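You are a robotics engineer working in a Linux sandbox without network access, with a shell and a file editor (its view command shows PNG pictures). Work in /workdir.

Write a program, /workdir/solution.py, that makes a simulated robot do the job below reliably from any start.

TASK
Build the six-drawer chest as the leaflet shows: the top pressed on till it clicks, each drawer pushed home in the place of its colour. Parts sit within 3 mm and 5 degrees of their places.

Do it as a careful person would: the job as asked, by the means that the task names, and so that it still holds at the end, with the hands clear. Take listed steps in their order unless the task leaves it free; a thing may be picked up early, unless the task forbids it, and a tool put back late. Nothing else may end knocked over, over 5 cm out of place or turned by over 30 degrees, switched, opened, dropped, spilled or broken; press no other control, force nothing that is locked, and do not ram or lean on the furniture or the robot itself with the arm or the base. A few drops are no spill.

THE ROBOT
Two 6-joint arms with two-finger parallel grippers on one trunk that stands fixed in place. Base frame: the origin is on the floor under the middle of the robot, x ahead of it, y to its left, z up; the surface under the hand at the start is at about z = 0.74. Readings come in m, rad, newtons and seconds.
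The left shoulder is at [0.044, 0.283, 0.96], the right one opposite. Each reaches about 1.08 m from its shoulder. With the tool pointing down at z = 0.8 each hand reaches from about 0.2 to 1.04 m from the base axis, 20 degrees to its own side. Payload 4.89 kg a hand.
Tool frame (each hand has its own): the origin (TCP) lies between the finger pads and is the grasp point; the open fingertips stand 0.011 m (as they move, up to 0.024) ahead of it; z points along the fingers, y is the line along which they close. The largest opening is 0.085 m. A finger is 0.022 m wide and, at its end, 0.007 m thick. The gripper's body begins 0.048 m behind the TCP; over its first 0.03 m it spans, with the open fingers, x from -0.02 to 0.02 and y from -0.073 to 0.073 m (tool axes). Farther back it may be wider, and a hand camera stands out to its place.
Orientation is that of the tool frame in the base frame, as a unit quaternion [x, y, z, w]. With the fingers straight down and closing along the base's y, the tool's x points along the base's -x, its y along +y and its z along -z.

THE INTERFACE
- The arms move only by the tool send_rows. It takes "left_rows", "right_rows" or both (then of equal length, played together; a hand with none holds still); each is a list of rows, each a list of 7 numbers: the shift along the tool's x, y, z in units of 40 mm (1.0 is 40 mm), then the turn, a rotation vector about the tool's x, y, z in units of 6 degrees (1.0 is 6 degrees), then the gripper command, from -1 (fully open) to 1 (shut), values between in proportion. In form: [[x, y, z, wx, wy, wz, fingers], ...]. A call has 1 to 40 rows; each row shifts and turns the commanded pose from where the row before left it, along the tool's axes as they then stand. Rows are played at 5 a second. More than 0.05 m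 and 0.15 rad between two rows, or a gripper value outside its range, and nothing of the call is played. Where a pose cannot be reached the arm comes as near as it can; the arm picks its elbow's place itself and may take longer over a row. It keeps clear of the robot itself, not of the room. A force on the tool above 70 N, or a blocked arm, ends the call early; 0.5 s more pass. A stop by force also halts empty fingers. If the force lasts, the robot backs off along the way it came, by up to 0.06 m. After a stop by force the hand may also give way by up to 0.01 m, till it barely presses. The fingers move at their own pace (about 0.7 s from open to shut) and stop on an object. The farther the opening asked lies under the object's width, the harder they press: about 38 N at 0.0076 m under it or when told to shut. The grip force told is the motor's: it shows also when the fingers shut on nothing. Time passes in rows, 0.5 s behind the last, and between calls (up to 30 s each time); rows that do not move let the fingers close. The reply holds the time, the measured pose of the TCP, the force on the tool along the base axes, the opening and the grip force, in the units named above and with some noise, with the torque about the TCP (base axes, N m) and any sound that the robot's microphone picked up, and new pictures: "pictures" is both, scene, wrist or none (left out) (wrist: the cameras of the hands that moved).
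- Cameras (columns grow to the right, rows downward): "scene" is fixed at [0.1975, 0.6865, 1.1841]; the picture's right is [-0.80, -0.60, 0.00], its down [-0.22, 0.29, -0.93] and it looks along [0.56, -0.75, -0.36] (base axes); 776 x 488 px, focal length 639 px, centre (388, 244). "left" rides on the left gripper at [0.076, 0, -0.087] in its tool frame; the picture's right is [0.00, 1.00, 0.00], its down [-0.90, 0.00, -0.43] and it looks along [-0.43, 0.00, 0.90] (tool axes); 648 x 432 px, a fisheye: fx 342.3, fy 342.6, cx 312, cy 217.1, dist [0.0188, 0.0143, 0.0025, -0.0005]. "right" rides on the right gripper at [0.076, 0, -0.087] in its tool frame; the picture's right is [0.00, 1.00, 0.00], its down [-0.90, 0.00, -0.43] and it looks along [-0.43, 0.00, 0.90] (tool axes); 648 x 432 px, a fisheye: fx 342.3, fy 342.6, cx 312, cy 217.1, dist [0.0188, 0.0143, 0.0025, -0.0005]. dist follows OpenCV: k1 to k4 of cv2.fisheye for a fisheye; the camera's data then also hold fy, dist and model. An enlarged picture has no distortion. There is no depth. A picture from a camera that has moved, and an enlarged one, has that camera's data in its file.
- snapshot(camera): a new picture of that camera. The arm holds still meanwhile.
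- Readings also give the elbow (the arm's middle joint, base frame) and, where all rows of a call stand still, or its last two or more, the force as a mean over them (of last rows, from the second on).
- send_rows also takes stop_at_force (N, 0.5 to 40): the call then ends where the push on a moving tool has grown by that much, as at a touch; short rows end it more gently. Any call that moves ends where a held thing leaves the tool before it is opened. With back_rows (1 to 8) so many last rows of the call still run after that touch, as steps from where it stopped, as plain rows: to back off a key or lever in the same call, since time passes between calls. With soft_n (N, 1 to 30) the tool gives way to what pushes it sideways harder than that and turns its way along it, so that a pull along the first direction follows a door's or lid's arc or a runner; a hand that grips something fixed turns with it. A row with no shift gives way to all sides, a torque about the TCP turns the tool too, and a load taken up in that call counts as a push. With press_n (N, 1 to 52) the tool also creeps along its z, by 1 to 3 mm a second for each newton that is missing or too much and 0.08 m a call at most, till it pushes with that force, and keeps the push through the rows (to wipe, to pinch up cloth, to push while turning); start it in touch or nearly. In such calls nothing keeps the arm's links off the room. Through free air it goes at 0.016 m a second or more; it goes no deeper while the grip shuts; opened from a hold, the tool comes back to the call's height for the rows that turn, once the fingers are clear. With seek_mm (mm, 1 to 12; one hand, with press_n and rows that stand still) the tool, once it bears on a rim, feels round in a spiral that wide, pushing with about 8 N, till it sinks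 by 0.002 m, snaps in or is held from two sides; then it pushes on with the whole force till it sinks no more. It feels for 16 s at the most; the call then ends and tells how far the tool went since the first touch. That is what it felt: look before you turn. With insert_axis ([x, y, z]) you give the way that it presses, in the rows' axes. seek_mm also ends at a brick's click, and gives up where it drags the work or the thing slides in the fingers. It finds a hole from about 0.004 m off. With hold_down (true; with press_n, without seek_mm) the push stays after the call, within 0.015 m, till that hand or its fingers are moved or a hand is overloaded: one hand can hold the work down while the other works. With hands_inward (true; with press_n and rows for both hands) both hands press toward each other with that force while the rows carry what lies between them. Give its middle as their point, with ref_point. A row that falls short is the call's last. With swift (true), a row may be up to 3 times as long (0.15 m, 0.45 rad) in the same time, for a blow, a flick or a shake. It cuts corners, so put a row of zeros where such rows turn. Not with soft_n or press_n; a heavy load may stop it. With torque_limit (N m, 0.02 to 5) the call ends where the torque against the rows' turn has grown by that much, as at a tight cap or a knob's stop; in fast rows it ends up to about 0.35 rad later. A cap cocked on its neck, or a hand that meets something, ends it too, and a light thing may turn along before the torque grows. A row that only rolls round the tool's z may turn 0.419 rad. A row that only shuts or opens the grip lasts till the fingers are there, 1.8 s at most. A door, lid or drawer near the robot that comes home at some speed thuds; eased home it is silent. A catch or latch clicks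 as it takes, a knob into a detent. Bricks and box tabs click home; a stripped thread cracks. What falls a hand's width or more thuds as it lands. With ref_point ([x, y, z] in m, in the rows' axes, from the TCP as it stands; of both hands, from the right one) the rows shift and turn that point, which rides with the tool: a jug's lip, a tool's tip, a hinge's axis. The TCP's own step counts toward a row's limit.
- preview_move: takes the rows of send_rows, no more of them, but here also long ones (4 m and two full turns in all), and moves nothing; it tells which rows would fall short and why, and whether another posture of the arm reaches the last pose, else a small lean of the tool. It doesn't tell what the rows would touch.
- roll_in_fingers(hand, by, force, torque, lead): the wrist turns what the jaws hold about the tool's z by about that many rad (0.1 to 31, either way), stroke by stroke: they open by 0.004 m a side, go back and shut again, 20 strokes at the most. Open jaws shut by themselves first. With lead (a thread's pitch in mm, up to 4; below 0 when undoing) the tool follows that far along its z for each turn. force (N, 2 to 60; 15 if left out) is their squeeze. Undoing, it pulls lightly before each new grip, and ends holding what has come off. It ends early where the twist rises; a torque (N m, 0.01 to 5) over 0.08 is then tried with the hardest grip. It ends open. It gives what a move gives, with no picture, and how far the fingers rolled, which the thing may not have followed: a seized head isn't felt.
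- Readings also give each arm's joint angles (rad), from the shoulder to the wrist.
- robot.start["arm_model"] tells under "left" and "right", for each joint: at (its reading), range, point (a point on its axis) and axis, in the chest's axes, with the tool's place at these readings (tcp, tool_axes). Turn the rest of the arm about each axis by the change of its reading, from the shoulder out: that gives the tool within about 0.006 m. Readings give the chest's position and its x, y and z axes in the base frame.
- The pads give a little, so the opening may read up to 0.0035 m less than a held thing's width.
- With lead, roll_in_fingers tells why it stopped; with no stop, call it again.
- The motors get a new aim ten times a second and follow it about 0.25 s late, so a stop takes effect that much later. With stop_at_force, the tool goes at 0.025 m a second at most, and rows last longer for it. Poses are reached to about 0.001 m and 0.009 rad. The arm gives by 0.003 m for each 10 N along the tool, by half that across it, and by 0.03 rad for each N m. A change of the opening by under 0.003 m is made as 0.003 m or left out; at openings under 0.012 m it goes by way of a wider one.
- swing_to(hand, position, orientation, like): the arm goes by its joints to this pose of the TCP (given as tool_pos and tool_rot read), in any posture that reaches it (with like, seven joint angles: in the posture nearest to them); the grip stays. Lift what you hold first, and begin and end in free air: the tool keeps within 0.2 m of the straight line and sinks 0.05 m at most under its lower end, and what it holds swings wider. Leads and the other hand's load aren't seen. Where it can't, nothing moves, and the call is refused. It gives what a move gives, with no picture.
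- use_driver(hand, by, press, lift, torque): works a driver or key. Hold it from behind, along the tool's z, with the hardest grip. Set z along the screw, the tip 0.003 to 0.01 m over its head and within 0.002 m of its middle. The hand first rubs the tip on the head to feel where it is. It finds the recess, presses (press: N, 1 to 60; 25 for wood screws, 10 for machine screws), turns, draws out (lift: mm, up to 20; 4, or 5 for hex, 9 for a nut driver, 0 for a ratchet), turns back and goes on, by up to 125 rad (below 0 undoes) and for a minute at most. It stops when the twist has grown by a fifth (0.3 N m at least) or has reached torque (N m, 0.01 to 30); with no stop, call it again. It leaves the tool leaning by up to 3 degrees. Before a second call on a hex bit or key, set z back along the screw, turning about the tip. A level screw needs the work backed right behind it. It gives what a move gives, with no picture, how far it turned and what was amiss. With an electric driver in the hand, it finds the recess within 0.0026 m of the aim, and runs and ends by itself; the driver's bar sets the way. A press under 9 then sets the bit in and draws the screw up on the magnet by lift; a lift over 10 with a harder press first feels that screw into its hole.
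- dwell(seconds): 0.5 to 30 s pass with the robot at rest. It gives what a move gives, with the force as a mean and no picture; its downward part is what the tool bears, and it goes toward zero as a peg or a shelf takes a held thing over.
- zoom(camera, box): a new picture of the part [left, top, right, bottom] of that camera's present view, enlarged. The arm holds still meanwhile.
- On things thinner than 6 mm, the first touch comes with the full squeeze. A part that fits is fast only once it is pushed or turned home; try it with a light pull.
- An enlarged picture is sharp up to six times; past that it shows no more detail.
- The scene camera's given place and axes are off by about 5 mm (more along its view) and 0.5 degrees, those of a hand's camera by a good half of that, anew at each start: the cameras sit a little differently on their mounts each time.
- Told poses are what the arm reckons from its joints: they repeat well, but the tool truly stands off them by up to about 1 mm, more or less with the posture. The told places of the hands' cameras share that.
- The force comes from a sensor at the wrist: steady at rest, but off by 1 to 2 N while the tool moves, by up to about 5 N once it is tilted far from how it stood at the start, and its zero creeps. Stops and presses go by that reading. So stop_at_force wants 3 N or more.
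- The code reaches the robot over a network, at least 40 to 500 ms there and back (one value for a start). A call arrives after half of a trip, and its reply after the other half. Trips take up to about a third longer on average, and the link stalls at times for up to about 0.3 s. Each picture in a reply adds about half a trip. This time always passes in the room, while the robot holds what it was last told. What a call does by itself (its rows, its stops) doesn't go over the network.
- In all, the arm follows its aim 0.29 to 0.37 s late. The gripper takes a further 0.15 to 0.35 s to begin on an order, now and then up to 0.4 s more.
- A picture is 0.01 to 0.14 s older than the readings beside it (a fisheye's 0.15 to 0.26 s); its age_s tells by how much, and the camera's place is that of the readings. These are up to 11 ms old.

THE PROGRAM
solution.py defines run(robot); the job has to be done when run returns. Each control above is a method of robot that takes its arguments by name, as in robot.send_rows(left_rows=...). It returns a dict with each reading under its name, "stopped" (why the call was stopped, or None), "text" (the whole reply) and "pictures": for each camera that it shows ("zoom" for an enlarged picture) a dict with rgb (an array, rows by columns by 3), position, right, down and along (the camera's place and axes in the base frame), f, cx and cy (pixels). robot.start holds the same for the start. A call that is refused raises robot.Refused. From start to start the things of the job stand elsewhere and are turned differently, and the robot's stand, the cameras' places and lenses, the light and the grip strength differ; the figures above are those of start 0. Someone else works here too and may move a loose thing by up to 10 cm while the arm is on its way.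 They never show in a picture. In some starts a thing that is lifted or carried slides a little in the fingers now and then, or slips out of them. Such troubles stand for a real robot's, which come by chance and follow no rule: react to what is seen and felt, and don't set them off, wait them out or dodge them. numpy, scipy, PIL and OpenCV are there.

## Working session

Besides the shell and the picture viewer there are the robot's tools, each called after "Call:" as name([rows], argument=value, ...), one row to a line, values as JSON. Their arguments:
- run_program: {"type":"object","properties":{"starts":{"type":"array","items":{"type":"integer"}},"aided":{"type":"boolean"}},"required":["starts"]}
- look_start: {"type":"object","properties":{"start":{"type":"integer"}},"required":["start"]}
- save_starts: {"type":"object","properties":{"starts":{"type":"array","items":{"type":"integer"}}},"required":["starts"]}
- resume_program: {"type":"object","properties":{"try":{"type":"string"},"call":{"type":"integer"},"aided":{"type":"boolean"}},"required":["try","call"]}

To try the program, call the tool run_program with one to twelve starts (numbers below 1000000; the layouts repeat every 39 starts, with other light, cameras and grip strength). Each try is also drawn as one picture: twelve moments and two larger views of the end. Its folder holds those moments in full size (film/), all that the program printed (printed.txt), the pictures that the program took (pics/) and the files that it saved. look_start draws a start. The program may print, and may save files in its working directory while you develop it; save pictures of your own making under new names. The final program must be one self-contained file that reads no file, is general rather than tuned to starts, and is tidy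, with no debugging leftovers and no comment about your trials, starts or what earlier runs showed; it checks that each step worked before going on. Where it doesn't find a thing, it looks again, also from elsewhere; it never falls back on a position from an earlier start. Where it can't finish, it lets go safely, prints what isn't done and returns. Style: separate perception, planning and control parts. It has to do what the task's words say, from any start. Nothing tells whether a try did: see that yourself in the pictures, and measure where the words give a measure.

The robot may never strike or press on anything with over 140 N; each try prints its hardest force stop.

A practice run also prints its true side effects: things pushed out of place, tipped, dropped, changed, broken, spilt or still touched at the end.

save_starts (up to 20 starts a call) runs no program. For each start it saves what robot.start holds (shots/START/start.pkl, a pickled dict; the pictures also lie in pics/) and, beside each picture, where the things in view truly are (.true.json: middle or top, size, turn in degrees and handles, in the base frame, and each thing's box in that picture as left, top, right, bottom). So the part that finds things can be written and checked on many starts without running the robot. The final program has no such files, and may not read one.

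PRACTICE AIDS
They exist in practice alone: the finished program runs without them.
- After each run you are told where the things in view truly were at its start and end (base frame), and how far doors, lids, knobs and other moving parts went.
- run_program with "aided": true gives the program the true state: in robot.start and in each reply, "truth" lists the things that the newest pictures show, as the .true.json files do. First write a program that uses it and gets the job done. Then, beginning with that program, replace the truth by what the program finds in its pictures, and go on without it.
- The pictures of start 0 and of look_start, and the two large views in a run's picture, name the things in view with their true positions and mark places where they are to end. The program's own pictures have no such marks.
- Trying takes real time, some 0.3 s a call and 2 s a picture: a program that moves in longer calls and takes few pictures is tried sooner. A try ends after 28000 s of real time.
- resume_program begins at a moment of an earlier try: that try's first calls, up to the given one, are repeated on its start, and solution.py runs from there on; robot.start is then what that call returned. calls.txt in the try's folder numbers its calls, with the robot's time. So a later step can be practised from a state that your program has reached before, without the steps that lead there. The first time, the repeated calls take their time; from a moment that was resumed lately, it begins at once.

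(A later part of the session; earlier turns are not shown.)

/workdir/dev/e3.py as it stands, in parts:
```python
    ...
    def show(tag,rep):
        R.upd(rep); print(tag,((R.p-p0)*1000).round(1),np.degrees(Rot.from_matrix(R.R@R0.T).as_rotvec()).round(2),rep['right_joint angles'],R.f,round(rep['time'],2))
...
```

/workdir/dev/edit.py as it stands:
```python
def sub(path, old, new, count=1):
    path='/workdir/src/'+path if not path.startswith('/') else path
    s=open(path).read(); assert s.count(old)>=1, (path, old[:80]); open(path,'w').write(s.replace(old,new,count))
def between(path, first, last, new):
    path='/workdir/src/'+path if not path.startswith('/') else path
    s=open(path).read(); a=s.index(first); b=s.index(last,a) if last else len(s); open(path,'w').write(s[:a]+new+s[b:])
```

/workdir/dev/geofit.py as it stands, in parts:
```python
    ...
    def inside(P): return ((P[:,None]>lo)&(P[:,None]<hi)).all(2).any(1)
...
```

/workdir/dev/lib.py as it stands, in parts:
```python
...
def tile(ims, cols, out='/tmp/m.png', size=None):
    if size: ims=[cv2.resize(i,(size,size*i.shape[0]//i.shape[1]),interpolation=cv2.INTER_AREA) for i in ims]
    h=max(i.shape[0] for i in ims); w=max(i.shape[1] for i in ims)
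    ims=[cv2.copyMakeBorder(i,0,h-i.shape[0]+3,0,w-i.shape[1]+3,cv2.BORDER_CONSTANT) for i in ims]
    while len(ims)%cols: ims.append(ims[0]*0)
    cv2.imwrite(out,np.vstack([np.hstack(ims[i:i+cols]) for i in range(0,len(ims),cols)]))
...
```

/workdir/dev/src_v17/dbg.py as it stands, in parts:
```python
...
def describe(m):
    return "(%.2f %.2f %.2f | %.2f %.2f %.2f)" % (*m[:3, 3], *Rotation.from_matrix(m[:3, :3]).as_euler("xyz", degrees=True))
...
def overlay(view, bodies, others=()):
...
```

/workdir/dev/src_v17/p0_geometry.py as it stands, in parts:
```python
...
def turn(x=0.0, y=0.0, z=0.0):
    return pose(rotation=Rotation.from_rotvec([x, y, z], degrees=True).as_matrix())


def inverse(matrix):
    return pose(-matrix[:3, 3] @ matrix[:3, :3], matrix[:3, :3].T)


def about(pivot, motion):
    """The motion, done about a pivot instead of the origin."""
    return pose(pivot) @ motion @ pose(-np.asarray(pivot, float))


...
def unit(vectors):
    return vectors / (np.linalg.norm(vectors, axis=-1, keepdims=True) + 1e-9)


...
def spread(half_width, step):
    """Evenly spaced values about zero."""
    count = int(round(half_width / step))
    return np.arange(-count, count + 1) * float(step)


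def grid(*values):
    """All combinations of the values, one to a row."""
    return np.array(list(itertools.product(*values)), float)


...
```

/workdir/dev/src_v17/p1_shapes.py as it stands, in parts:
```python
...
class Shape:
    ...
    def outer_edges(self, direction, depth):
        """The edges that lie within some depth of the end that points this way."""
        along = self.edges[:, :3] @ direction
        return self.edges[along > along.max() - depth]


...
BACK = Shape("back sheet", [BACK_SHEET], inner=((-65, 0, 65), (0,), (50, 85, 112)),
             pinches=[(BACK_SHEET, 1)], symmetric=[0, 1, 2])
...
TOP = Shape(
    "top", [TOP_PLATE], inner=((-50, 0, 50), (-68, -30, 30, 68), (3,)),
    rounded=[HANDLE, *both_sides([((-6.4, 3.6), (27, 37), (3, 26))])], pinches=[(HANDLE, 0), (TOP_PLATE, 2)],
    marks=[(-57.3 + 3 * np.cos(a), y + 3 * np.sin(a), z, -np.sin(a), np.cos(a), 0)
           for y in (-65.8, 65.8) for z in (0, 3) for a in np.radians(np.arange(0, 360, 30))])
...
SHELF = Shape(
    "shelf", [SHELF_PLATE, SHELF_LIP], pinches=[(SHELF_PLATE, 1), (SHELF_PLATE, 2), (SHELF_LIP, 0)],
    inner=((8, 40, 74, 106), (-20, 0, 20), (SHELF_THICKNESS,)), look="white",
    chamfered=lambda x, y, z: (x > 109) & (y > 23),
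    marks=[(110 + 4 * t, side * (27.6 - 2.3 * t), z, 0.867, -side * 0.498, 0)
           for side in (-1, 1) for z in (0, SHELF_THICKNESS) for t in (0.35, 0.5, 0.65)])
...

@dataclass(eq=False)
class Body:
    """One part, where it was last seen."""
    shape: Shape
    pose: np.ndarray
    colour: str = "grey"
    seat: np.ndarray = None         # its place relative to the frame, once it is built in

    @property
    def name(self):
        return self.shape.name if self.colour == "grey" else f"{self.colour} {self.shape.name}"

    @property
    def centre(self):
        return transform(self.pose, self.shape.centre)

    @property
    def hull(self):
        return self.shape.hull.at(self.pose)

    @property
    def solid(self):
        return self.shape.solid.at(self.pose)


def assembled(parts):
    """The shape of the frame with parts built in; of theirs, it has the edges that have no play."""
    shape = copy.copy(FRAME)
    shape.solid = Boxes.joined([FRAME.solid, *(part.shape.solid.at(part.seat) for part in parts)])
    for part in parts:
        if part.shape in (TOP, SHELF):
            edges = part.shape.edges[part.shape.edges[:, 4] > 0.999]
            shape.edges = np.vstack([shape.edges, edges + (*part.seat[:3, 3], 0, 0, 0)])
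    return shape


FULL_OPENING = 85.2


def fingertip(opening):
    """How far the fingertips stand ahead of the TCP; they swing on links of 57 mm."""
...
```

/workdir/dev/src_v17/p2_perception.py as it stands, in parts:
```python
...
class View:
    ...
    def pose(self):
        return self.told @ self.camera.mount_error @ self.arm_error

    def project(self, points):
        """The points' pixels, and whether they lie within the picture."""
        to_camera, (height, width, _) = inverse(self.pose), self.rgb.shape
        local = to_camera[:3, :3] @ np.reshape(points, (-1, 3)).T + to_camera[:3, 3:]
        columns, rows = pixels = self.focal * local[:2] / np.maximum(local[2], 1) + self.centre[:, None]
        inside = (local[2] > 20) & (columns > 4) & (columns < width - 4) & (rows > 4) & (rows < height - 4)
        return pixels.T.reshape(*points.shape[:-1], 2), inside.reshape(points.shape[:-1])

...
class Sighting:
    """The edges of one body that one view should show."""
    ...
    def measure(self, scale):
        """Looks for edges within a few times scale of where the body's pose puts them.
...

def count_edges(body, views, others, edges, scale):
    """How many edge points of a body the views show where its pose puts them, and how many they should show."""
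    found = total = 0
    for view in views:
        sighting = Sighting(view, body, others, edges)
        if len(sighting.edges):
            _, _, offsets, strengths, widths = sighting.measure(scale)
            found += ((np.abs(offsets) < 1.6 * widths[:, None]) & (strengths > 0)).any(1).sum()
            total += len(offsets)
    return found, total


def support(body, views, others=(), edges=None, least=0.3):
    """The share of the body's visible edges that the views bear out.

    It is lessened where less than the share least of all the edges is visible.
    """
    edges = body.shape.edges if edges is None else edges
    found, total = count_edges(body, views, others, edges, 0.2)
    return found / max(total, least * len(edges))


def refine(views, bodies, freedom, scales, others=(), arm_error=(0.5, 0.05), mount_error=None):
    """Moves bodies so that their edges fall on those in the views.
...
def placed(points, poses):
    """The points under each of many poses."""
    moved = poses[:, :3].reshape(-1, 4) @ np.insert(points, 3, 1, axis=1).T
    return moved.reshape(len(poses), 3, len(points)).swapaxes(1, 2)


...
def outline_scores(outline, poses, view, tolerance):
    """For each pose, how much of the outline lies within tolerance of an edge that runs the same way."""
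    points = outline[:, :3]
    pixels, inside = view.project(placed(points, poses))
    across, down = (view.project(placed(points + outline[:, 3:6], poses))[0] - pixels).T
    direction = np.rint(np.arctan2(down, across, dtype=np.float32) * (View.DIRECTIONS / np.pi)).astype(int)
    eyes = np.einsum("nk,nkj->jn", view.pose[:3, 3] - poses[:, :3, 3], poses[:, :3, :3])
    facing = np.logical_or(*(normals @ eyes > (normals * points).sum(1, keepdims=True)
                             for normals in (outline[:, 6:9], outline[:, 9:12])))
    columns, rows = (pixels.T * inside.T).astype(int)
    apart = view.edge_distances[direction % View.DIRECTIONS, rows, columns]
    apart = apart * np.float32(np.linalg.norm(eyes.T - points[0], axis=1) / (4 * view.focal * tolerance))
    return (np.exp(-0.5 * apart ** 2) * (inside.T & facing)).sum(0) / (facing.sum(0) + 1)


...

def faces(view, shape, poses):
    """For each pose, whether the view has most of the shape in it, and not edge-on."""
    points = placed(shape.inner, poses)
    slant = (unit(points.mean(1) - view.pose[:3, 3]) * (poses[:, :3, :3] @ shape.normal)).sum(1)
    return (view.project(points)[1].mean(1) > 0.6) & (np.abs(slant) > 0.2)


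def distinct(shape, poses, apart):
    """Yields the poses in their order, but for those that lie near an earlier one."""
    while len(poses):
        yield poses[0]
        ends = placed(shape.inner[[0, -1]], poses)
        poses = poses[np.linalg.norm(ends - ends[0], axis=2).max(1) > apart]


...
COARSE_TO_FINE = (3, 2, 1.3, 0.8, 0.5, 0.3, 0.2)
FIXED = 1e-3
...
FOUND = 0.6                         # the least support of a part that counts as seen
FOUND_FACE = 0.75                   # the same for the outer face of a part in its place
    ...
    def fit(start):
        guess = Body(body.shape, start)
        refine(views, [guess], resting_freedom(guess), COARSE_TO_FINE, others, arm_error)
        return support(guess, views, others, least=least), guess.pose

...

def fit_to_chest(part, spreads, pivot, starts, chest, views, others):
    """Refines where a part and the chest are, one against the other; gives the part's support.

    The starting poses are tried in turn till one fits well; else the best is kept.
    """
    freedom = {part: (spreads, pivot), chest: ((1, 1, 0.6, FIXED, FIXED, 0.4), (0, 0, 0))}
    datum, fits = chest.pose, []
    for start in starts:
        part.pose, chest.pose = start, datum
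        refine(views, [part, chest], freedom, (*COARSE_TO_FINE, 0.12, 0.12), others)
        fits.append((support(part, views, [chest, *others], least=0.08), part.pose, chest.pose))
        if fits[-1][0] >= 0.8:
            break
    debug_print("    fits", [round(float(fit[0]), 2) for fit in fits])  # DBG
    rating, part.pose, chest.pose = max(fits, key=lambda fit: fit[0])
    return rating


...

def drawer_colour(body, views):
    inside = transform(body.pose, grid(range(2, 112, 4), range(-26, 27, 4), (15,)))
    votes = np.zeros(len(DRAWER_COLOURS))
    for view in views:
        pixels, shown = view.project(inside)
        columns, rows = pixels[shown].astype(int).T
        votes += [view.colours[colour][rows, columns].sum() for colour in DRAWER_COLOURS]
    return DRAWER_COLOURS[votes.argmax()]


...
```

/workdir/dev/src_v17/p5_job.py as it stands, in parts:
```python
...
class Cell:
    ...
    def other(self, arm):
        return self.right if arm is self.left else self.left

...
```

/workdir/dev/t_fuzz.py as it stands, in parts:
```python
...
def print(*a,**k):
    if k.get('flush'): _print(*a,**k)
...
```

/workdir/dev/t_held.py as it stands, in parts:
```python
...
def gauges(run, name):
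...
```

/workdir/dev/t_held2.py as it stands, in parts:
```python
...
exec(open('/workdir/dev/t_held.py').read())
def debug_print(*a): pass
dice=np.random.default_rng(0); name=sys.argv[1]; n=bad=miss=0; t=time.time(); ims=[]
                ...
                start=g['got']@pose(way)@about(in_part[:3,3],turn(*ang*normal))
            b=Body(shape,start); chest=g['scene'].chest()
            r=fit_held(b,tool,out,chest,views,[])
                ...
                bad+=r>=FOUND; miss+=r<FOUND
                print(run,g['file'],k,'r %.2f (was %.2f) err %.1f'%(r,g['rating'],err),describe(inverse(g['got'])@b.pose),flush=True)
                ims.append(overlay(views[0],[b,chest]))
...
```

```bash
cd /workdir; cat > /tmp/e.py <<'EOF'
exec(open('/workdir/dev/edit.py').read())
sub('p2_perception.py','''    return (np.exp(-0.5 * apart ** 2) * (inside.T & facing)).sum(0) / (facing.sum(0) + 1)''',
'''    return (np.exp(-0.5 * apart ** 2) * (inside.T & facing)).sum(0) / np.maximum(facing.sum(0) + 1, 0.4 * len(outline))''')
between('p2_perception.py','def fit_to_chest(','def drawer_colour(','''@dataclass
class Fit:
    """Where a part and the chest seem to be, the part's support, and how much of both the views bear out."""
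    part: np.ndarray
    chest: np.ndarray
    rating: float
    evidence: float


def fit_to_chest(shape, start, freedom, chest, views, others, scales=COARSE_TO_FINE):
    """Refines where a part and the chest are, one against the other."""
    part, chest = Body(shape, start), Body(chest.shape, chest.pose)
    refine(views, [part, chest], {part: freedom, chest: ((1, 1, 0.6, FIXED, FIXED, 0.4), (0, 0, 0))},
           (*scales, 0.12, 0.12), others)
    counts = np.array([count_edges(body, views, [part, chest, *others], body.shape.edges, 0.2) for body in (part, chest)])
    found, total = counts.T
    return Fit(part.pose, chest.pose, found[0] / max(total[0], 0.08 * len(shape.edges)),
               (found - 1.5 * (total - found)) @ (1, 0.3))


def fit_held(part, tool, outward, chest, views, others):
    """Fits a held part, which can slide along the pads and turn about their normal, but hardly otherwise.

    The holding hand's own camera has a pinched sheet edge-on, and alone tells nothing of such a slide.
    """
    shape, in_part = part.shape, inverse(part.pose) @ tool
    normal = np.abs(in_part[:3, 1]).round()
    edge_on = len(views) == 1 and shape in (BACK, TOP, SHELF) and normal @ shape.normal
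    slide, twist = (FIXED, FIXED) if edge_on else (3.0, 4.0)
    freedom = (*np.where(normal, 0.4, slide), *np.where(normal, twist, 0.6)), in_part[:3, 3]
    fits = [fit_to_chest(shape, part.pose, freedom, chest, views, others)]
    if fits[0].rating < 0.9 and not edge_on:
        turned = np.array([about(in_part[:3, 3], turn(*angle * normal)) for angle in spread(30, 2)])
        slid = np.array([pose(way) for way in grid(spread(60, 3), spread(15, 3)) @ (np.cross(normal, outward), outward)])
        poses = part.pose @ (turned[:, None] @ slid).reshape(-1, 4, 4)
        scores = sum(outline_scores(shape.outline[:120], poses, view, 1.5) for view in views)
        fits += [fit_to_chest(shape, start, freedom, chest, views, others, COARSE_TO_FINE[2:])
                 for start in (part.pose, *itertools.islice(distinct(shape, poses[np.argsort(-scores)], 5), 6))]
    debug_print("    fits", [(round(float(fit.rating), 2), round(fit.evidence)) for fit in fits])  # DBG
    best = max(fits, key=lambda fit: fit.evidence)
    part.pose, chest.pose = best.part, best.chest
    return best.rating


def fit_inserted(part, seat, outward, distances, chest, views, others):
    """Fits a part that stands out of its seat by about one of the distances; tells whether it is there.

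    The chest's own edges lend support to the sides of a part that is not, so its outer face has to show.
    """
    freedom = (*np.maximum((0.5, 1.0, 0.3), 4 * np.abs(outward)), 0.6, 0.6, 0.8), part.shape.centre
    fits = []
    for distance in distances:
        fits.append(fit_to_chest(part.shape, chest.pose @ seat @ pose(distance * outward), freedom, chest, views, others))
        if fits[-1].rating >= 0.8:
            break
    debug_print("    fits", [round(float(fit.rating), 2) for fit in fits])  # DBG
    best = max(fits, key=lambda fit: fit.rating)
    part.pose, chest.pose = best.part, best.chest
    face = support(part, views, [chest, *others], part.shape.outer_edges(outward, 3.1), least=0.4)
    debug_print("    seen", round(best.rating, 2), "face", round(face, 2))  # DBG
    return best.rating >= FOUND and face >= FOUND_FACE


''')
EOF
python3 /tmp/e.py; sed -n '/def measure(self, arm/,$p' src/p6_handle.py
export OMP_NUM_THREADS=1; R=$(cd runs; ls -d 028_* 024_start54 024_start42 024_start53); (python3 dev/t_held2.py shelf $R > /tmp/a.txt 2>&1 & python3 dev/t_held2.py drawer $(cd runs; ls -d 028_start8*) > /tmp/b.txt 2>&1; wait); cat /tmp/a.txt /tmp/b.txt | cut -c1-140
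```

```text
    def measure(self, arm, points, helper=None):
        """Measures the held part against the chest, in pictures of the given points; tells whether it was seen."""
        part, scene, chest = arm.held, self.scene, self.scene.chest()
        views = [self.cell.look(each, points) for each in (arm, helper) if each]
        seen = Body(part.shape, part.pose)
        rating = fit_held(seen, arm.tool, arm.grip.outward, chest, views, scene.loose(part))
        debug_print("  gauge", part.name, round(rating, 2), "moved", describe(inverse(part.pose) @ seen.pose), "frame", describe(chest.pose))  # DBG
        debug_print("        part in frame", describe(inverse(chest.pose) @ seen.pose))  # DBG
        debug_draw("gauge " + part.name, views, [seen, chest], scene.loose(part))  # DBG
        if rating >= FOUND:
            scene.move_frame(chest.pose)
            part.pose = seen.pose
            arm.hold(part)
        return rating >= FOUND
024_start53 d030_gauge_shelf.jpg 2 r 0.99 (was 0.95) err 32.0 (1.23 -0.06 -0.80 | 0.01 17.01 -0.00)
024_start53 d040_gauge_shelf.jpg 2 r 0.97 (was 0.99) err 41.3 (14.02 -0.01 -5.43 | -0.03 19.12 -0.00)
024_start54 d030_gauge_shelf.jpg 2 r 0.97 (was 0.91) err 37.2 (2.65 -0.19 -1.06 | -0.22 19.77 -0.03)
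024_start54 d035_gauge_shelf.jpg 0 r 0.97 (was 1.00) err 9.9 (7.25 0.13 0.01 | 0.02 3.69 -0.01)
024_start54 d035_gauge_shelf.jpg 1 r 1.00 (was 1.00) err 11.4 (0.16 -0.06 -0.04 | 0.01 -6.19 0.04)
024_start54 d035_gauge_shelf.jpg 2 r 1.00 (was 1.00) err 6.6 (-0.05 -0.06 0.04 | 0.00 3.60 -0.01)
024_start54 d036_gauge_shelf.jpg 0 r 0.99 (was 0.98) err 10.3 (0.26 0.02 0.01 | -0.00 -5.55 -0.02)
024_start54 d036_gauge_shelf.jpg 1 r 0.99 (was 0.98) err 10.2 (-0.27 -0.01 -0.04 | -0.03 -5.54 0.06)
024_start54 d036_gauge_shelf.jpg 2 r 0.78 (was 0.98) err 7.5 (-3.77 -0.00 0.24 | -0.05 3.62 -0.02)
028_start43 d040_gauge_shelf.jpg 2 r 0.98 (was 0.99) err 39.6 (8.57 -0.03 -3.31 | -0.07 19.85 0.00)
028_start43 d046_gauge_shelf.jpg 2 r 0.92 (was 1.00) err 49.2 (-18.14 0.02 -0.51 | -0.16 22.97 0.01)
028_start50 d036_gauge_shelf.jpg 1 r 0.86 (was 1.00) err 40.3 (10.31 0.01 -4.04 | -0.08 19.69 0.05)
028_start50 d041_gauge_shelf.jpg 1 r 0.98 (was 0.99) err 44.3 (5.25 -0.21 -5.24 | 0.01 21.48 0.07)
028_start56 d035_gauge_shelf.jpg 1 r 0.98 (was 1.00) err 42.9 (14.31 -0.00 -5.67 | -0.03 19.91 0.01)
028_start56 d040_gauge_shelf.jpg 2 r 0.98 (was 1.00) err 41.6 (11.41 -0.00 -4.53 | 0.01 20.09 0.03)
028_start56 d046_gauge_shelf.jpg 2 r 0.98 (was 0.97) err 36.0 (13.39 -0.09 -4.40 | -0.39 16.41 -0.01)
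028_start79 d031_gauge_shelf.jpg 0 r 1.00 (was 0.99) err 40.5 (-11.67 0.24 -0.21 | 0.28 -19.88 -0.23)
028_start79 d031_gauge_shelf.jpg 1 r 0.97 (was 0.99) err 3.8 (3.73 -0.01 -0.03 | 0.17 -0.54 -0.01)
028_start79 d031_gauge_shelf.jpg 2 r 1.00 (was 0.99) err 40.5 (-11.68 0.20 -0.21 | 0.29 -19.88 -0.23)
028_start79 d032_gauge_shelf.jpg 1 r 0.74 (was 0.99) err 42.8 (-42.13 0.01 -3.62 | 0.05 2.37 -0.01)
028_start79 d033_gauge_shelf.jpg 0 r 1.00 (was 0.89) err 55.6 (-4.60 0.32 0.48 | 0.03 -29.30 0.10)
028_start79 d033_gauge_shelf.jpg 2 r 0.94 (was 0.89) err 12.9 (12.88 -0.15 0.16 | -0.03 0.34 -0.08)
028_start79 d034_gauge_shelf.jpg 0 r 0.97 (was 0.90) err 20.3 (20.30 -0.19 0.03 | -0.00 -0.01 -0.09)
028_start79 d034_gauge_shelf.jpg 1 r 1.00 (was 0.90) err 59.0 (-2.95 0.12 0.42 | 0.04 -31.55 -0.06)
028_start79 d034_gauge_shelf.jpg 2 r 0.87 (was 0.90) err 20.5 (20.32 -0.11 0.05 | -0.06 1.19 -0.03)
028_start83 d047_gauge_shelf.jpg 1 r 0.98 (was 1.00) err 42.0 (9.61 -0.00 -3.89 | -0.01 20.89 -0.00)
028_start84 d044_gauge_shelf.jpg 2 r 0.98 (was 0.99) err 37.8 (0.80 -0.02 0.02 | -0.16 20.56 -0.02)
028_start84 d048_gauge_shelf.jpg 1 r 1.00 (was 0.99) err 37.3 (10.15 -0.03 -3.71 | -0.11 18.12 -0.01)
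028_start85 d036_gauge_shelf.jpg 1 r 0.97 (was 0.99) err 42.7 (15.17 0.00 -5.92 | 0.01 19.54 0.00)
028_start86 d029_gauge_shelf.jpg 2 r 0.94 (was 1.00) err 38.9 (0.54 -0.06 -0.61 | -0.07 20.83 0.01)
028_start86 d039_gauge_shelf.jpg 1 r 0.92 (was 0.99) err 66.7 (37.52 0.02 -19.43 | 0.35 21.94 0.31)
shelf 321 bad 31 missed 0 196 s
drawer 240 bad 0 missed 0 131 s
```

```bash
cd /workdir; python3 - <<'EOF'
s=open('dev/t_held2.py').read()
s=s.replace("def debug_print(*a): pass","LAST=['']\ndef debug_print(*a): LAST[0]=a[1]")
s=s.replace("describe(inverse(g['got'])@b.pose),flush=True)","describe(inverse(g['got'])@b.pose),'\\n      from',describe(inverse(g['got'])@start),LAST[0],flush=True)")
open('dev/t_held2.py','w').write(s)
EOF
export OMP_NUM_THREADS=1; (python3 dev/t_held2.py shelf 028_start43 028_start50 028_start56 > /tmp/a.txt 2>&1 & python3 dev/t_held2.py shelf 028_start83 028_start84 028_start85 028_start86 > /tmp/b.txt 2>&1; wait); cat /tmp/a.txt /tmp/b.txt | cut -c1-200
```

```text
028_start50 d046_gauge_shelf.jpg 2 r 0.97 (was 1.00) err 46.2 (18.48 -0.01 -7.25 | -0.03 20.41 0.01) 
      from (1.93 -0.00 -1.78 | -0.00 13.51 -0.00) [(0.32, -132), (0.33, -126), (0.97, 184), (0.97, 184), (0.97, 184), (0.86, 148), (0.9, 149), (0.87, 136)]
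028_start56 d035_gauge_shelf.jpg 1 r 0.98 (was 1.00) err 41.9 (12.48 -0.01 -4.94 | -0.03 19.92 0.02) 
      from (-8.45 0.00 1.36 | 0.00 -2.33 0.00) [(0.81, 96), (1.0, 184), (0.98, 183), (0.93, 54), (0.98, 186), (0.89, 139), (0.95, 76), (0.98, 185)]
028_start56 d041_gauge_shelf.jpg 2 r 0.97 (was 0.99) err 44.4 (15.87 -0.05 -6.34 | -0.21 20.21 -0.03) 
      from (-4.60 0.00 -3.97 | 0.00 2.15 0.00) [(0.65, 127), (0.53, 74), (0.85, 94), (0.34, -82), (0.97, 218), (0.8, 94), (0.97, 218), (0.96, 216)]
shelf 72 bad 3 missed 0 35 s
028_start83 d037_gauge_shelf.jpg 1 r 0.97 (was 0.99) err 46.6 (11.27 0.01 -4.63 | 0.05 23.07 0.01) 
      from (-8.06 0.00 -1.21 | 0.00 -4.98 0.00) [(0.46, -62), (0.49, -52), (0.97, 82), (0.94, 76), (0.96, 78), (0.93, 74), (0.95, 77), (0.93, 74)]
028_start83 d042_gauge_shelf.jpg 2 r 0.98 (was 1.00) err 42.9 (11.46 -0.04 -4.63 | -0.15 20.79 -0.05) 
      from (-4.12 0.00 -1.71 | 0.00 1.76 0.00) [(0.76, 72), (0.76, 71), (0.81, 116), (0.97, 184), (0.93, 166), (0.98, 186), (0.73, 76), (1.0, 185)]
028_start84 d039_gauge_shelf.jpg 2 r 0.94 (was 0.99) err 35.5 (1.08 -0.04 -0.06 | -0.02 19.31 -0.04) 
      from (1.82 -0.00 -1.84 | 0.00 13.51 -0.00) [(0.94, 29)]
028_start85 d037_gauge_shelf.jpg 2 r 0.96 (was 0.98) err 44.4 (17.12 0.00 -6.96 | 0.01 19.62 0.07) 
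      from (2.11 -0.00 6.53 | 0.00 9.20 -0.00) [(0.54, 8), (0.56, 17), (0.87, 96), (0.8, 43), (0.91, 119), (0.8, 40), (0.66, -12), (0.96, 142)]
028_start86 d034_gauge_shelf.jpg 1 r 0.98 (was 1.00) err 43.3 (12.92 0.04 -5.19 | 0.16 20.63 -0.01) 
      from (3.89 -0.00 -0.89 | 0.00 -5.90 -0.00) [(0.55, -25), (0.56, -20), (0.98, 185), (0.99, 184), (0.97, 184), (0.97, 82), (0.79, 91), (0.97, 184)]
028_start86 d039_gauge_shelf.jpg 2 r 0.98 (was 0.99) err 43.8 (12.72 0.00 -5.29 | 0.02 20.87 0.01) 
      from (0.66 0.00 -8.35 | 0.00 -10.46 -0.00) [(0.44, -76), (0.41, -86), (0.97, 172), (0.97, 172), (0.65, 24), (0.7, 48), (0.31, -138), (0.98, 185)]
shelf 105 bad 6 missed 0 52 s
```

```bash
cd /workdir; cat > /tmp/e.py <<'EOF'
exec(open('/workdir/dev/edit.py').read())
sub('p2_perception.py','''    return (np.exp(-0.5 * apart ** 2) * (inside.T & facing)).sum(0) / np.maximum(facing.sum(0) + 1, 0.4 * len(outline))''',
'''    return (np.exp(-0.5 * apart ** 2) * (inside.T & facing)).sum(0) / (facing.sum(0) + 1)''')
between('p2_perception.py','def count_edges(','def support(','''def matched_edges(body, views, others, edges, scale):
    """Yields for each view the pixels of a body's visible edge points, and which of them the picture bears out."""
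    for view in views:
        sighting = Sighting(view, body, others, edges)
        if len(sighting.edges):
            points, _, offsets, strengths, widths = sighting.measure(scale)
            yield view.project(points)[0], ((np.abs(offsets) < 1.6 * widths[:, None]) & (strengths > 0)).any(1)


def count_edges(body, views, others, edges, scale):
    """How many edge points of a body the views show where its pose puts them, and how many they should show."""
    matches = [found for _, found in matched_edges(body, views, others, edges, scale)]
    return sum(map(np.sum, matches)), sum(map(len, matches))


def explained(body, views, others):
    """Over how much of the pictures a body's edges are borne out, less where they are not.

    Edges that cover one another count once, else a flat part would always fit best edge-on.
    """
    def patches(pixels):
        return len(np.unique(pixels // 20, axis=0))

    return sum(patches(pixels[found]) - patches(pixels[~found])
               for pixels, found in matched_edges(body, views, others, None, 0.2))


''')
between('p2_perception.py','def faces(','def distinct(','''def openness(view, shape, poses):
    """For each pose, how squarely the view meets the shape: 0 edge-on, 1 face-on."""
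    rays = unit(placed(shape.centre[None], poses)[:, 0] - view.pose[:3, 3])
    return np.abs((rays * (poses[:, :3, :3] @ shape.normal)).sum(1))


def faces(view, shape, poses):
    """For each pose, whether the view has most of the shape in it, and not edge-on."""
    return (view.project(placed(shape.inner, poses))[1].mean(1) > 0.6) & (openness(view, shape, poses) > 0.2)


''')
between('p2_perception.py','@dataclass\nclass Fit:','def drawer_colour(','''def fit_to_chest(shape, start, freedom, chest, views, others, scales=COARSE_TO_FINE):
    """Refines where a part and the chest are, one against the other; gives the part's support and both anew."""
    part, chest = Body(shape, start), Body(chest.shape, chest.pose)
    refine(views, [part, chest], {part: freedom, chest: ((1, 1, 0.6, FIXED, FIXED, 0.4), (0, 0, 0))},
           (*scales, 0.12, 0.12), others)
    return support(part, views, [chest, *others], least=0.08), part, chest


def fit_held(part, tool, outward, chest, views, others):
    """Fits a held part, which can slide along the pads and turn about their normal, but hardly otherwise.

    The holding hand's own camera has a pinched sheet edge-on, and alone tells nothing of such a slide.
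    """
    def evidence(fit):
        _, guess, backdrop = fit
        return explained(guess, views, [backdrop, *others]) + 0.3 * explained(backdrop, views, [guess, *others])

    shape, in_part = part.shape, inverse(part.pose) @ tool
    normal = np.abs(in_part[:3, 1]).round()
    edge_on = len(views) == 1 and shape in (BACK, TOP, SHELF) and normal @ shape.normal
    slide, twist = (FIXED, FIXED) if edge_on else (3.0, 4.0)
    freedom = (*np.where(normal, 0.4, slide), *np.where(normal, twist, 0.6)), in_part[:3, 3]
    rating, first, _ = best = fit_to_chest(shape, part.pose, freedom, chest, views, others)
    if not edge_on and (rating < 0.9 or np.linalg.norm(first.centre - part.centre) > 3):
        turned = np.array([about(in_part[:3, 3], turn(*angle * normal)) for angle in spread(30, 2)])
        slid = np.array([pose(way) for way in grid(spread(60, 3), spread(15, 3)) @ (np.cross(normal, outward), outward)])
        poses = part.pose @ (turned[:, None] @ slid).reshape(-1, 4, 4)
        scores = sum(outline_scores(shape.outline[:120], poses, view, 1.5) * np.minimum(0.5 + 4 * openness(view, shape, poses), 1)
                     for view in views)
        starts = (part.pose, *itertools.islice(distinct(shape, poses[np.argsort(-scores)], 5), 6))
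        fits = [best, *(fit_to_chest(shape, start, freedom, chest, views, others, COARSE_TO_FINE[2:]) for start in starts)]
        debug_print("    fits", [(round(float(fit[0]), 2), round(evidence(fit))) for fit in fits])  # DBG
        best = max(fits, key=evidence)
    part.pose, chest.pose = best[1].pose, best[2].pose
    return best[0]


def fit_inserted(part, seat, outward, distances, chest, views, others):
    """Fits a part that stands out of its seat by about one of the distances; tells whether it is there.

    The chest's own edges lend support to the sides of a part that is not, so its outer face has to show.
    """
    freedom = (*np.maximum((0.5, 1.0, 0.3), 4 * np.abs(outward)), 0.6, 0.6, 0.8), part.shape.centre
    fits = []
    for distance in distances:
        fits.append(fit_to_chest(part.shape, chest.pose @ seat @ pose(distance * outward), freedom, chest, views, others))
        if fits[-1][0] >= 0.8:
            break
    debug_print("    fits", [round(float(fit[0]), 2) for fit in fits])  # DBG
    rating, guess, backdrop = max(fits, key=lambda fit: fit[0])
    part.pose, chest.pose = guess.pose, backdrop.pose
    face = support(part, views, [chest, *others], part.shape.outer_edges(outward, 3.1), least=0.4)
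    debug_print("    seen", round(rating, 2), "face", round(face, 2))  # DBG
    return rating >= FOUND and face >= FOUND_FACE


''')
EOF
python3 /tmp/e.py; sed -i "s/            b=Body(shape,start); chest/            LAST[0]=''; b=Body(shape,start); chest/" dev/t_held2.py
export OMP_NUM_THREADS=1; (python3 dev/t_held2.py shelf 028_start43 028_start50 028_start56 028_start42 028_start78 024_start53 024_start42 > /tmp/a.txt 2>&1 & python3 dev/t_held2.py shelf 028_start83 028_start84 028_start85 028_start86 028_start79 024_start54 > /tmp/b.txt 2>&1; wait); cat /tmp/a.txt /tmp/b.txt | cut -c1-200
```

```text
028_start43 d031_gauge_shelf.jpg 2 r 0.70 (was 0.97) err 6.6 (6.03 0.46 1.07 | 0.19 1.48 -0.72) 
      from (-5.14 -0.00 -2.47 | -0.00 0.33 0.00) [(0.97, -32), (0.83, -18), (0.97, -31), (0.96, -30), (0.66, 5), (0.97, -34), (0.54, 1), (0.7, 24)]
028_start50 d031_gauge_shelf.jpg 1 r 0.60 (was 0.90) err 9.0 (4.71 -0.06 -1.79 | -0.10 -5.33 -0.39) 
      from (6.88 0.00 5.41 | -0.00 1.43 0.00) [(0.6, 19), (0.6, 23), (0.97, 40), (0.97, 34), (0.97, 40), (0.72, 11), (0.66, 16), (0.6, 67)]
028_start50 d031_gauge_shelf.jpg 2 r 0.59 (was 0.90) err 8.9 (4.31 0.06 -1.63 | -0.11 -5.27 -0.46) 
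      from (-6.00 0.00 0.57 | -0.00 5.25 0.00) [(0.97, 42), (0.97, 42), (0.97, 46), (0.97, 42), (0.97, 56), (0.72, -2), (0.68, 36), (0.59, 67)]
028_start50 d032_gauge_shelf.jpg 2 r 0.71 (was 0.95) err 5.8 (5.39 0.62 1.25 | 0.21 1.65 -0.42) 
      from (4.04 0.00 -5.03 | 0.00 -5.29 0.00) [(0.95, -25), (0.95, -25), (0.96, -23), (0.95, -23), (0.63, -6), (0.67, -22), (0.95, -23), (0.71, 25)]
028_start50 d036_gauge_shelf.jpg 2 r 0.82 (was 1.00) err 4.7 (-4.34 -0.03 -1.25 | 0.02 -0.99 0.54) 
      from (-1.49 0.00 1.19 | -0.00 -2.07 -0.00) [(1.0, 63), (0.46, 43), (1.0, 56), (1.0, 63), (0.7, 45), (0.62, 21), (0.68, -2), (0.82, 72)]
028_start50 d041_gauge_shelf.jpg 1 r 0.86 (was 0.99) err 5.9 (-5.53 0.05 -0.72 | -0.03 -0.87 0.45) 
      from (2.26 0.00 -1.91 | 0.00 7.29 0.00) [(0.99, 42), (0.99, 42), (0.99, 47), (0.99, 44), (0.63, 12), (0.56, 12), (0.86, 56), (0.67, 18)]
028_start56 d031_gauge_shelf.jpg 2 r 0.68 (was 0.95) err 9.8 (9.31 0.33 -0.20 | 0.08 1.05 -0.65) 
      from (-6.26 0.00 -2.42 | -0.00 4.97 -0.00) [(0.94, -28), (0.77, -23), (0.94, -31), (0.76, -24), (0.68, 22), (0.94, -27), (0.71, -32), (0.62, 17)]
028_start56 d036_gauge_shelf.jpg 1 r 0.64 (was 0.97) err 15.0 (-14.12 -0.28 -1.77 | 0.20 -2.11 1.19) 
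      from (1.48 0.00 -2.57 | 0.00 5.68 0.00) [(0.98, 19), (0.98, 19), (0.98, 18), (0.97, 14), (0.98, 17), (0.7, -48), (0.62, -9), (0.64, 21)]
028_start56 d040_gauge_shelf.jpg 0 r 0.84 (was 1.00) err 4.4 (-4.10 -0.23 -1.26 | 0.04 -1.03 0.45) 
      from (-0.60 -0.08 -0.08 | -0.19 0.10 -0.03) [(0.84, 77), (0.99, 59), (0.99, 59), (0.83, 72), (0.57, 17), (0.71, -1), (0.99, 63), (0.65, 37)]
028_start56 d040_gauge_shelf.jpg 2 r 0.83 (was 1.00) err 5.3 (-5.02 -0.17 -1.00 | 0.10 -0.95 0.42) 
      from (-4.26 -0.00 -1.00 | 0.00 -6.16 -0.00) [(0.58, 51), (0.55, 54), (0.99, 59), (0.83, 66), (0.99, 63), (0.71, 1), (0.57, 18), (0.67, 42)]
028_start42 d031_gauge_shelf.jpg 1 r 0.72 (was 0.99) err 15.6 (-15.00 0.41 -2.02 | -0.08 -2.07 -1.23) 
      from (3.17 0.00 -1.90 | -0.00 -7.61 0.00) [(0.65, -4), (0.51, -39), (0.99, 36), (0.99, 30), (0.72, 36), (0.72, 11), (0.54, 25), (0.55, 27)]
028_start78 d029_gauge_shelf.jpg 1 r 0.64 (was 1.00) err 5.8 (2.65 -0.15 -0.11 | -0.23 -2.76 -0.77) 
      from (4.62 -0.00 -0.29 | -0.00 -1.13 0.00) [(0.66, -40), (0.64, 61), (1.0, -52), (0.82, -34), (0.74, -32), (0.62, -43), (0.53, 18), (0.59, 22)]
028_start78 d030_gauge_shelf.jpg 2 r 0.70 (was 0.97) err 10.7 (10.42 0.23 1.25 | 0.01 0.99 -0.55) 
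      from (-3.80 0.00 -5.98 | 0.00 5.83 0.00) [(0.97, 9), (0.31, -32), (0.97, 18), (0.78, -22), (0.7, 24), (0.67, 22), (0.97, 19), (0.62, 21)]
028_start78 d035_gauge_shelf.jpg 1 r 0.60 (was 0.99) err 9.7 (9.28 0.03 2.43 | 0.01 1.24 0.19) 
      from (1.30 0.00 8.99 | 0.00 -3.15 0.00) [(0.33, 1), (0.28, -4), (0.99, -30), (0.99, -32), (0.68, -24), (0.71, -12), (0.97, -29), (0.6, 17)]
028_start78 d035_gauge_shelf.jpg 2 r 0.68 (was 0.99) err 11.2 (10.93 0.35 1.88 | -0.07 1.14 -0.57) 
      from (1.26 0.00 -0.35 | 0.00 4.53 0.00) [(0.99, -33), (0.99, -33), (0.99, -32), (0.99, -35), (0.68, -32), (0.99, -35), (0.63, 16), (0.68, 21)]
028_start78 d045_gauge_shelf.jpg 1 r 0.70 (was 0.99) err 14.5 (-13.56 -0.65 -2.33 | -0.11 -2.23 1.41) 
      from (-3.34 0.00 -5.19 | -0.00 -7.07 -0.00) [(0.52, 18), (0.32, -2), (0.99, 30), (0.99, 29), (0.68, 38), (0.57, 28), (0.68, 0), (0.7, 44)]
024_start42 d032_gauge_shelf.jpg 2 r 0.62 (was 0.99) err 20.9 (20.10 0.22 0.30 | -0.24 2.13 -1.12) 
      from (-0.36 0.00 -4.35 | 0.00 6.66 -0.00) [(0.98, -3), (0.68, -17), (0.98, -6), (0.98, -9), (0.98, -5), (0.64, -36), (0.49, -26), (0.62, 15)]
024_start42 d040_gauge_shelf.jpg 0 r 0.72 (was 0.75) err 4.7 (3.81 0.67 2.00 | -0.39 2.30 -0.50) 
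      from (-1.03 0.68 0.41 | -0.49 0.40 -0.10) [(0.73, 9), (0.73, 10), (0.73, 10), (0.73, 8), (0.75, 20), (0.73, 18), (0.75, 18), (0.72, 81)]
024_start42 d041_gauge_shelf.jpg 0 r 0.75 (was 0.85) err 8.4 (-8.06 0.25 -1.44 | 0.39 -1.43 -0.57) 
      from (-1.28 0.16 -0.83 | 0.43 0.37 -0.12) [(0.84, 25), (0.84, 24), (0.85, 26), (0.81, 7), (0.68, 22), (0.75, 35), (0.72, 19), (0.62, 17)]
024_start42 d041_gauge_shelf.jpg 1 r 0.74 (was 0.85) err 8.5 (-8.15 0.21 -1.41 | 0.33 -1.42 -0.60) 
      from (3.93 -0.00 -4.08 | -0.00 4.12 -0.00) [(0.85, 23), (0.85, 20), (0.85, 23), (0.83, 17), (0.69, 25), (0.74, 37), (0.72, 20), (0.63, 17)]
shelf 159 bad 18 missed 2 187 s
028_start83 d038_gauge_shelf.jpg 2 r 0.70 (was 1.00) err 13.8 (-13.02 -0.28 -2.06 | 0.31 -2.27 0.94) 
      from (4.80 0.00 -2.42 | 0.00 2.81 -0.00) [(0.99, 21), (0.99, 21), (0.99, 19), (0.99, 21), (0.62, -10), (0.62, -17), (0.65, -15), (0.7, 30)]
028_start84 d030_gauge_shelf.jpg 2 r 0.63 (was 0.97) err 22.6 (21.91 0.12 1.52 | -0.13 2.14 -1.15) 
      from (4.07 -0.00 -5.14 | -0.00 -5.29 0.00) [(0.97, -30), (0.79, -2), (0.95, 22), (0.94, 20), (0.68, 24), (0.97, -23), (0.63, 24), (0.63, 24)]
028_start85 d031_gauge_shelf.jpg 1 r 0.74 (was 0.99) err 7.5 (7.00 -0.41 1.16 | -0.13 1.49 0.99) 
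      from (1.37 0.00 -2.55 | -0.00 5.68 0.00) [(0.99, -50), (0.99, -50), (0.99, -51), (0.86, -50), (0.99, -50), (0.75, -50), (0.73, 36), (0.74, 39)]
028_start79 d031_gauge_shelf.jpg 0 r 1.00 (was 0.99) err 40.5 (-11.67 0.24 -0.21 | 0.28 -19.88 -0.23) 
      from (-12.09 -0.04 -0.61 | -0.13 -19.83 0.07) [(0.74, 76), (1.0, 111), (1.0, 111), (0.87, 90), (0.99, 108), (0.64, 24), (0.78, 70), (0.74, 79)]
028_start79 d031_gauge_shelf.jpg 1 r 1.00 (was 0.99) err 40.5 (-11.66 0.19 -0.20 | 0.28 -19.88 -0.23) 
      from (1.33 -0.00 9.97 | 0.00 -3.15 0.00) [(0.67, 2), (0.67, 2), (1.0, 112), (0.87, 93), (0.81, 76), (0.69, 73), (0.64, -12), (0.99, 109)]
028_start79 d031_gauge_shelf.jpg 2 r 1.00 (was 0.99) err 40.4 (-11.57 0.20 -0.21 | 0.29 -19.88 -0.23) 
      from (1.13 0.00 -1.75 | 0.00 4.53 0.00) [(0.93, 34), (0.93, 34), (1.0, 103), (0.87, 94), (0.68, 56), (0.56, 2), (0.68, 67), (0.63, 31)]
028_start79 d032_gauge_shelf.jpg 2 r 1.00 (was 0.99) err 39.3 (-9.04 0.29 -0.16 | 0.09 -19.90 -0.17) 
      from (15.94 0.00 2.96 | 0.00 -16.13 0.00) [(0.6, 12), (0.18, -27), (1.0, 76), (0.66, 16), (1.0, 77), (0.55, 22), (0.66, 3), (0.6, 42)]
028_start79 d033_gauge_shelf.jpg 0 r 0.71 (was 0.89) err 57.4 (-12.07 0.10 -5.69 | -0.17 -31.44 1.12) 
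      from (3.05 0.04 2.91 | -0.12 0.50 0.02) [(0.73, 10), (0.95, 20), (1.0, 23), (1.0, 24), (1.0, 34), (0.6, 21), (0.56, 2), (0.71, 42)]
028_start79 d033_gauge_shelf.jpg 1 r 1.00 (was 0.89) err 55.6 (-4.60 0.30 0.48 | 0.04 -29.30 0.10) 
      from (-1.97 0.00 2.95 | 0.00 -2.00 -0.00) [(0.91, 4), (0.58, -6), (1.0, 80), (1.0, 77), (0.68, 22), (0.7, 18), (0.64, 14), (0.61, 53)]
028_start79 d033_gauge_shelf.jpg 2 r 1.00 (was 0.89) err 55.5 (-4.50 0.30 0.46 | 0.04 -29.31 0.11) 
      from (5.82 0.00 4.15 | 0.00 -1.22 0.00) [(0.52, 8), (0.3, -20), (1.0, 59), (0.71, 34), (0.87, 44), (0.54, 6), (0.55, 12), (0.68, 31)]
028_start79 d034_gauge_shelf.jpg 0 r 1.00 (was 0.90) err 59.0 (-2.96 0.08 0.46 | 0.03 -31.55 -0.06) 
      from (1.48 -0.12 0.76 | -0.10 -0.36 -0.05) [(0.8, 16), (0.88, 14), (1.0, 52), (0.76, 19), (0.7, 5), (0.58, 25), (0.62, 16), (0.63, -1)]
028_start79 d034_gauge_shelf.jpg 1 r 0.80 (was 0.90) err 61.1 (-1.09 0.03 0.41 | -0.03 -33.04 0.63) 
      from (-1.00 0.00 -3.75 | 0.00 -2.80 -0.00) [(0.88, 6), (0.45, -15), (1.0, 17), (0.8, 53), (0.76, -13), (0.73, 41), (0.56, 1), (0.62, 20)]
028_start79 d034_gauge_shelf.jpg 2 r 0.59 (was 0.90) err 47.0 (-46.15 0.08 -9.37 | 0.14 -4.76 0.68) 
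      from (-10.05 0.00 4.13 | -0.00 12.73 -0.00) [(0.49, -11), (0.44, -12), (0.59, 27), (0.53, 15), (0.66, 22), (0.52, -4), (0.57, 6), (0.56, 13)]
028_start79 d042_gauge_shelf.jpg 1 r 0.68 (was 0.99) err 74.9 (-63.53 -0.01 27.65 | 0.20 25.58 -0.08) 
      from (-1.19 0.00 10.13 | 0.00 -1.30 -0.00) [(0.35, 11), (0.39, -7), (0.98, -10), (0.98, -4), (0.94, -4), (0.69, 26), (0.68, 31), (0.53, 27)]
028_start79 d042_gauge_shelf.jpg 2 r 0.68 (was 0.99) err 74.9 (-63.58 0.08 27.69 | 0.33 25.57 -0.02) 
      from (-4.81 0.00 0.79 | -0.00 -0.31 0.00) [(0.99, 45), (0.99, 46), (0.99, 46), (0.76, 22), (0.72, 33), (0.99, 49), (0.73, -6), (0.68, 54)]
024_start54 d035_gauge_shelf.jpg 0 r 0.65 (was 1.00) err 41.2 (-3.34 0.44 -0.35 | -0.02 -22.09 0.10) 
      from (-0.40 0.14 -3.75 | 0.02 -20.96 -0.01) [(0.65, 73), (0.36, 13), (0.69, 73), (0.49, 43), (0.58, 63), (0.64, 72), (0.49, 42), (0.9, 66)]
024_start54 d035_gauge_shelf.jpg 1 r 1.00 (was 1.00) err 11.4 (0.16 -0.06 -0.05 | 0.02 -6.19 0.04) 
      from (4.36 0.00 2.57 | 0.00 2.23 0.00) [(0.76, 38), (0.48, 21), (0.85, 63), (0.99, 91), (0.91, 89), (0.35, 14), (0.86, 62), (1.0, 127)]
024_start54 d035_gauge_shelf.jpg 2 r 1.00 (was 1.00) err 11.4 (-0.32 -0.06 -0.12 | 0.02 -6.18 0.03) 
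      from (-15.05 0.00 1.04 | 0.00 -0.20 -0.00) [(0.94, 115), (0.94, 111), (0.71, 76), (0.87, 59), (0.71, 43), (0.87, 58), (0.59, 53), (1.0, 128)]
024_start54 d036_gauge_shelf.jpg 0 r 0.99 (was 0.98) err 10.3 (-0.36 -0.01 -0.01 | -0.04 -5.53 0.06) 
      from (-0.50 -0.03 -0.26 | -0.12 0.61 -0.04) [(0.41, 29), (0.42, 29), (0.42, 20), (0.24, -10), (0.99, 58), (0.49, 29), (0.99, 55), (0.45, 22)]
024_start54 d036_gauge_shelf.jpg 1 r 0.99 (was 0.98) err 10.3 (-0.60 -0.01 -0.01 | -0.01 -5.53 0.04) 
      from (-0.63 -0.00 -2.52 | -0.00 0.22 -0.00) [(0.43, 29), (0.66, 36), (0.51, 26), (0.39, 3), (0.43, 18), (0.48, 31), (0.99, 57), (0.48, 34)]
024_start54 d036_gauge_shelf.jpg 2 r 0.99 (was 0.98) err 4.3 (2.38 0.04 -0.03 | 0.15 -1.99 0.07) 
      from (2.41 0.00 -1.02 | -0.00 -3.71 0.00) 
024_start54 d045_gauge_shelf.jpg 1 r 0.67 (was 0.92) err 8.9 (8.43 -0.00 -0.13 | -0.36 1.24 -0.16) 
      from (-4.02 0.00 2.78 | -0.00 1.39 0.00) [(0.91, -36), (0.91, -36), (0.92, -37), (0.91, -36), (0.51, -32), (0.67, 16), (0.57, -33), (0.6, 14)]
shelf 162 bad 21 missed 1 200 s
```

```bash
cd /workdir; cat > /tmp/t.py <<'EOF'
__name__='x'
exec(open('/workdir/dev/t_held.py').read())
ims=[]
for run,pat in (('028_start85','d031'),('028_start78','d035'),('028_start50','d032'),('028_start43','d031')):
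    g=next(g for g in gauges(run,'shelf') if pat in g['file']); views=g['views']
    in_part=inverse(g['got'])@views[0].tool
    r,b,c=fit_to_chest(SHELF,g['got'],((3,.4,3,.6,4,.6),in_part[:3,3]),g['scene'].chest(),views,[])
    print(r,explained(b,views,[c]),explained(c,views,[b]),count_edges(c,views,[b],None,.2),describe(c.pose))
    ims+=[overlay(views[0],[b,c]),cv2.imread(f'/workdir/runs/{run}/'+g['file'])]
tile(ims,4,size=480)
EOF
OMP_NUM_THREADS=1 python3 /tmp/t.py
```

```text
0.989247311827957 97 47 (np.int64(138), 148) (866.75 -69.87 752.15 | -0.00 -0.00 0.09)
0.9891891891891892 47 43 (np.int64(307), 359) (817.12 -70.37 751.01 | 0.00 0.00 -0.22)
0.9567567567567568 44 32 (np.int64(210), 254) (816.25 -119.16 751.13 | 0.00 0.00 0.31)
0.967741935483871 43 33 (np.int64(198), 279) (867.26 -20.17 751.87 | -0.00 -0.00 0.10)
```

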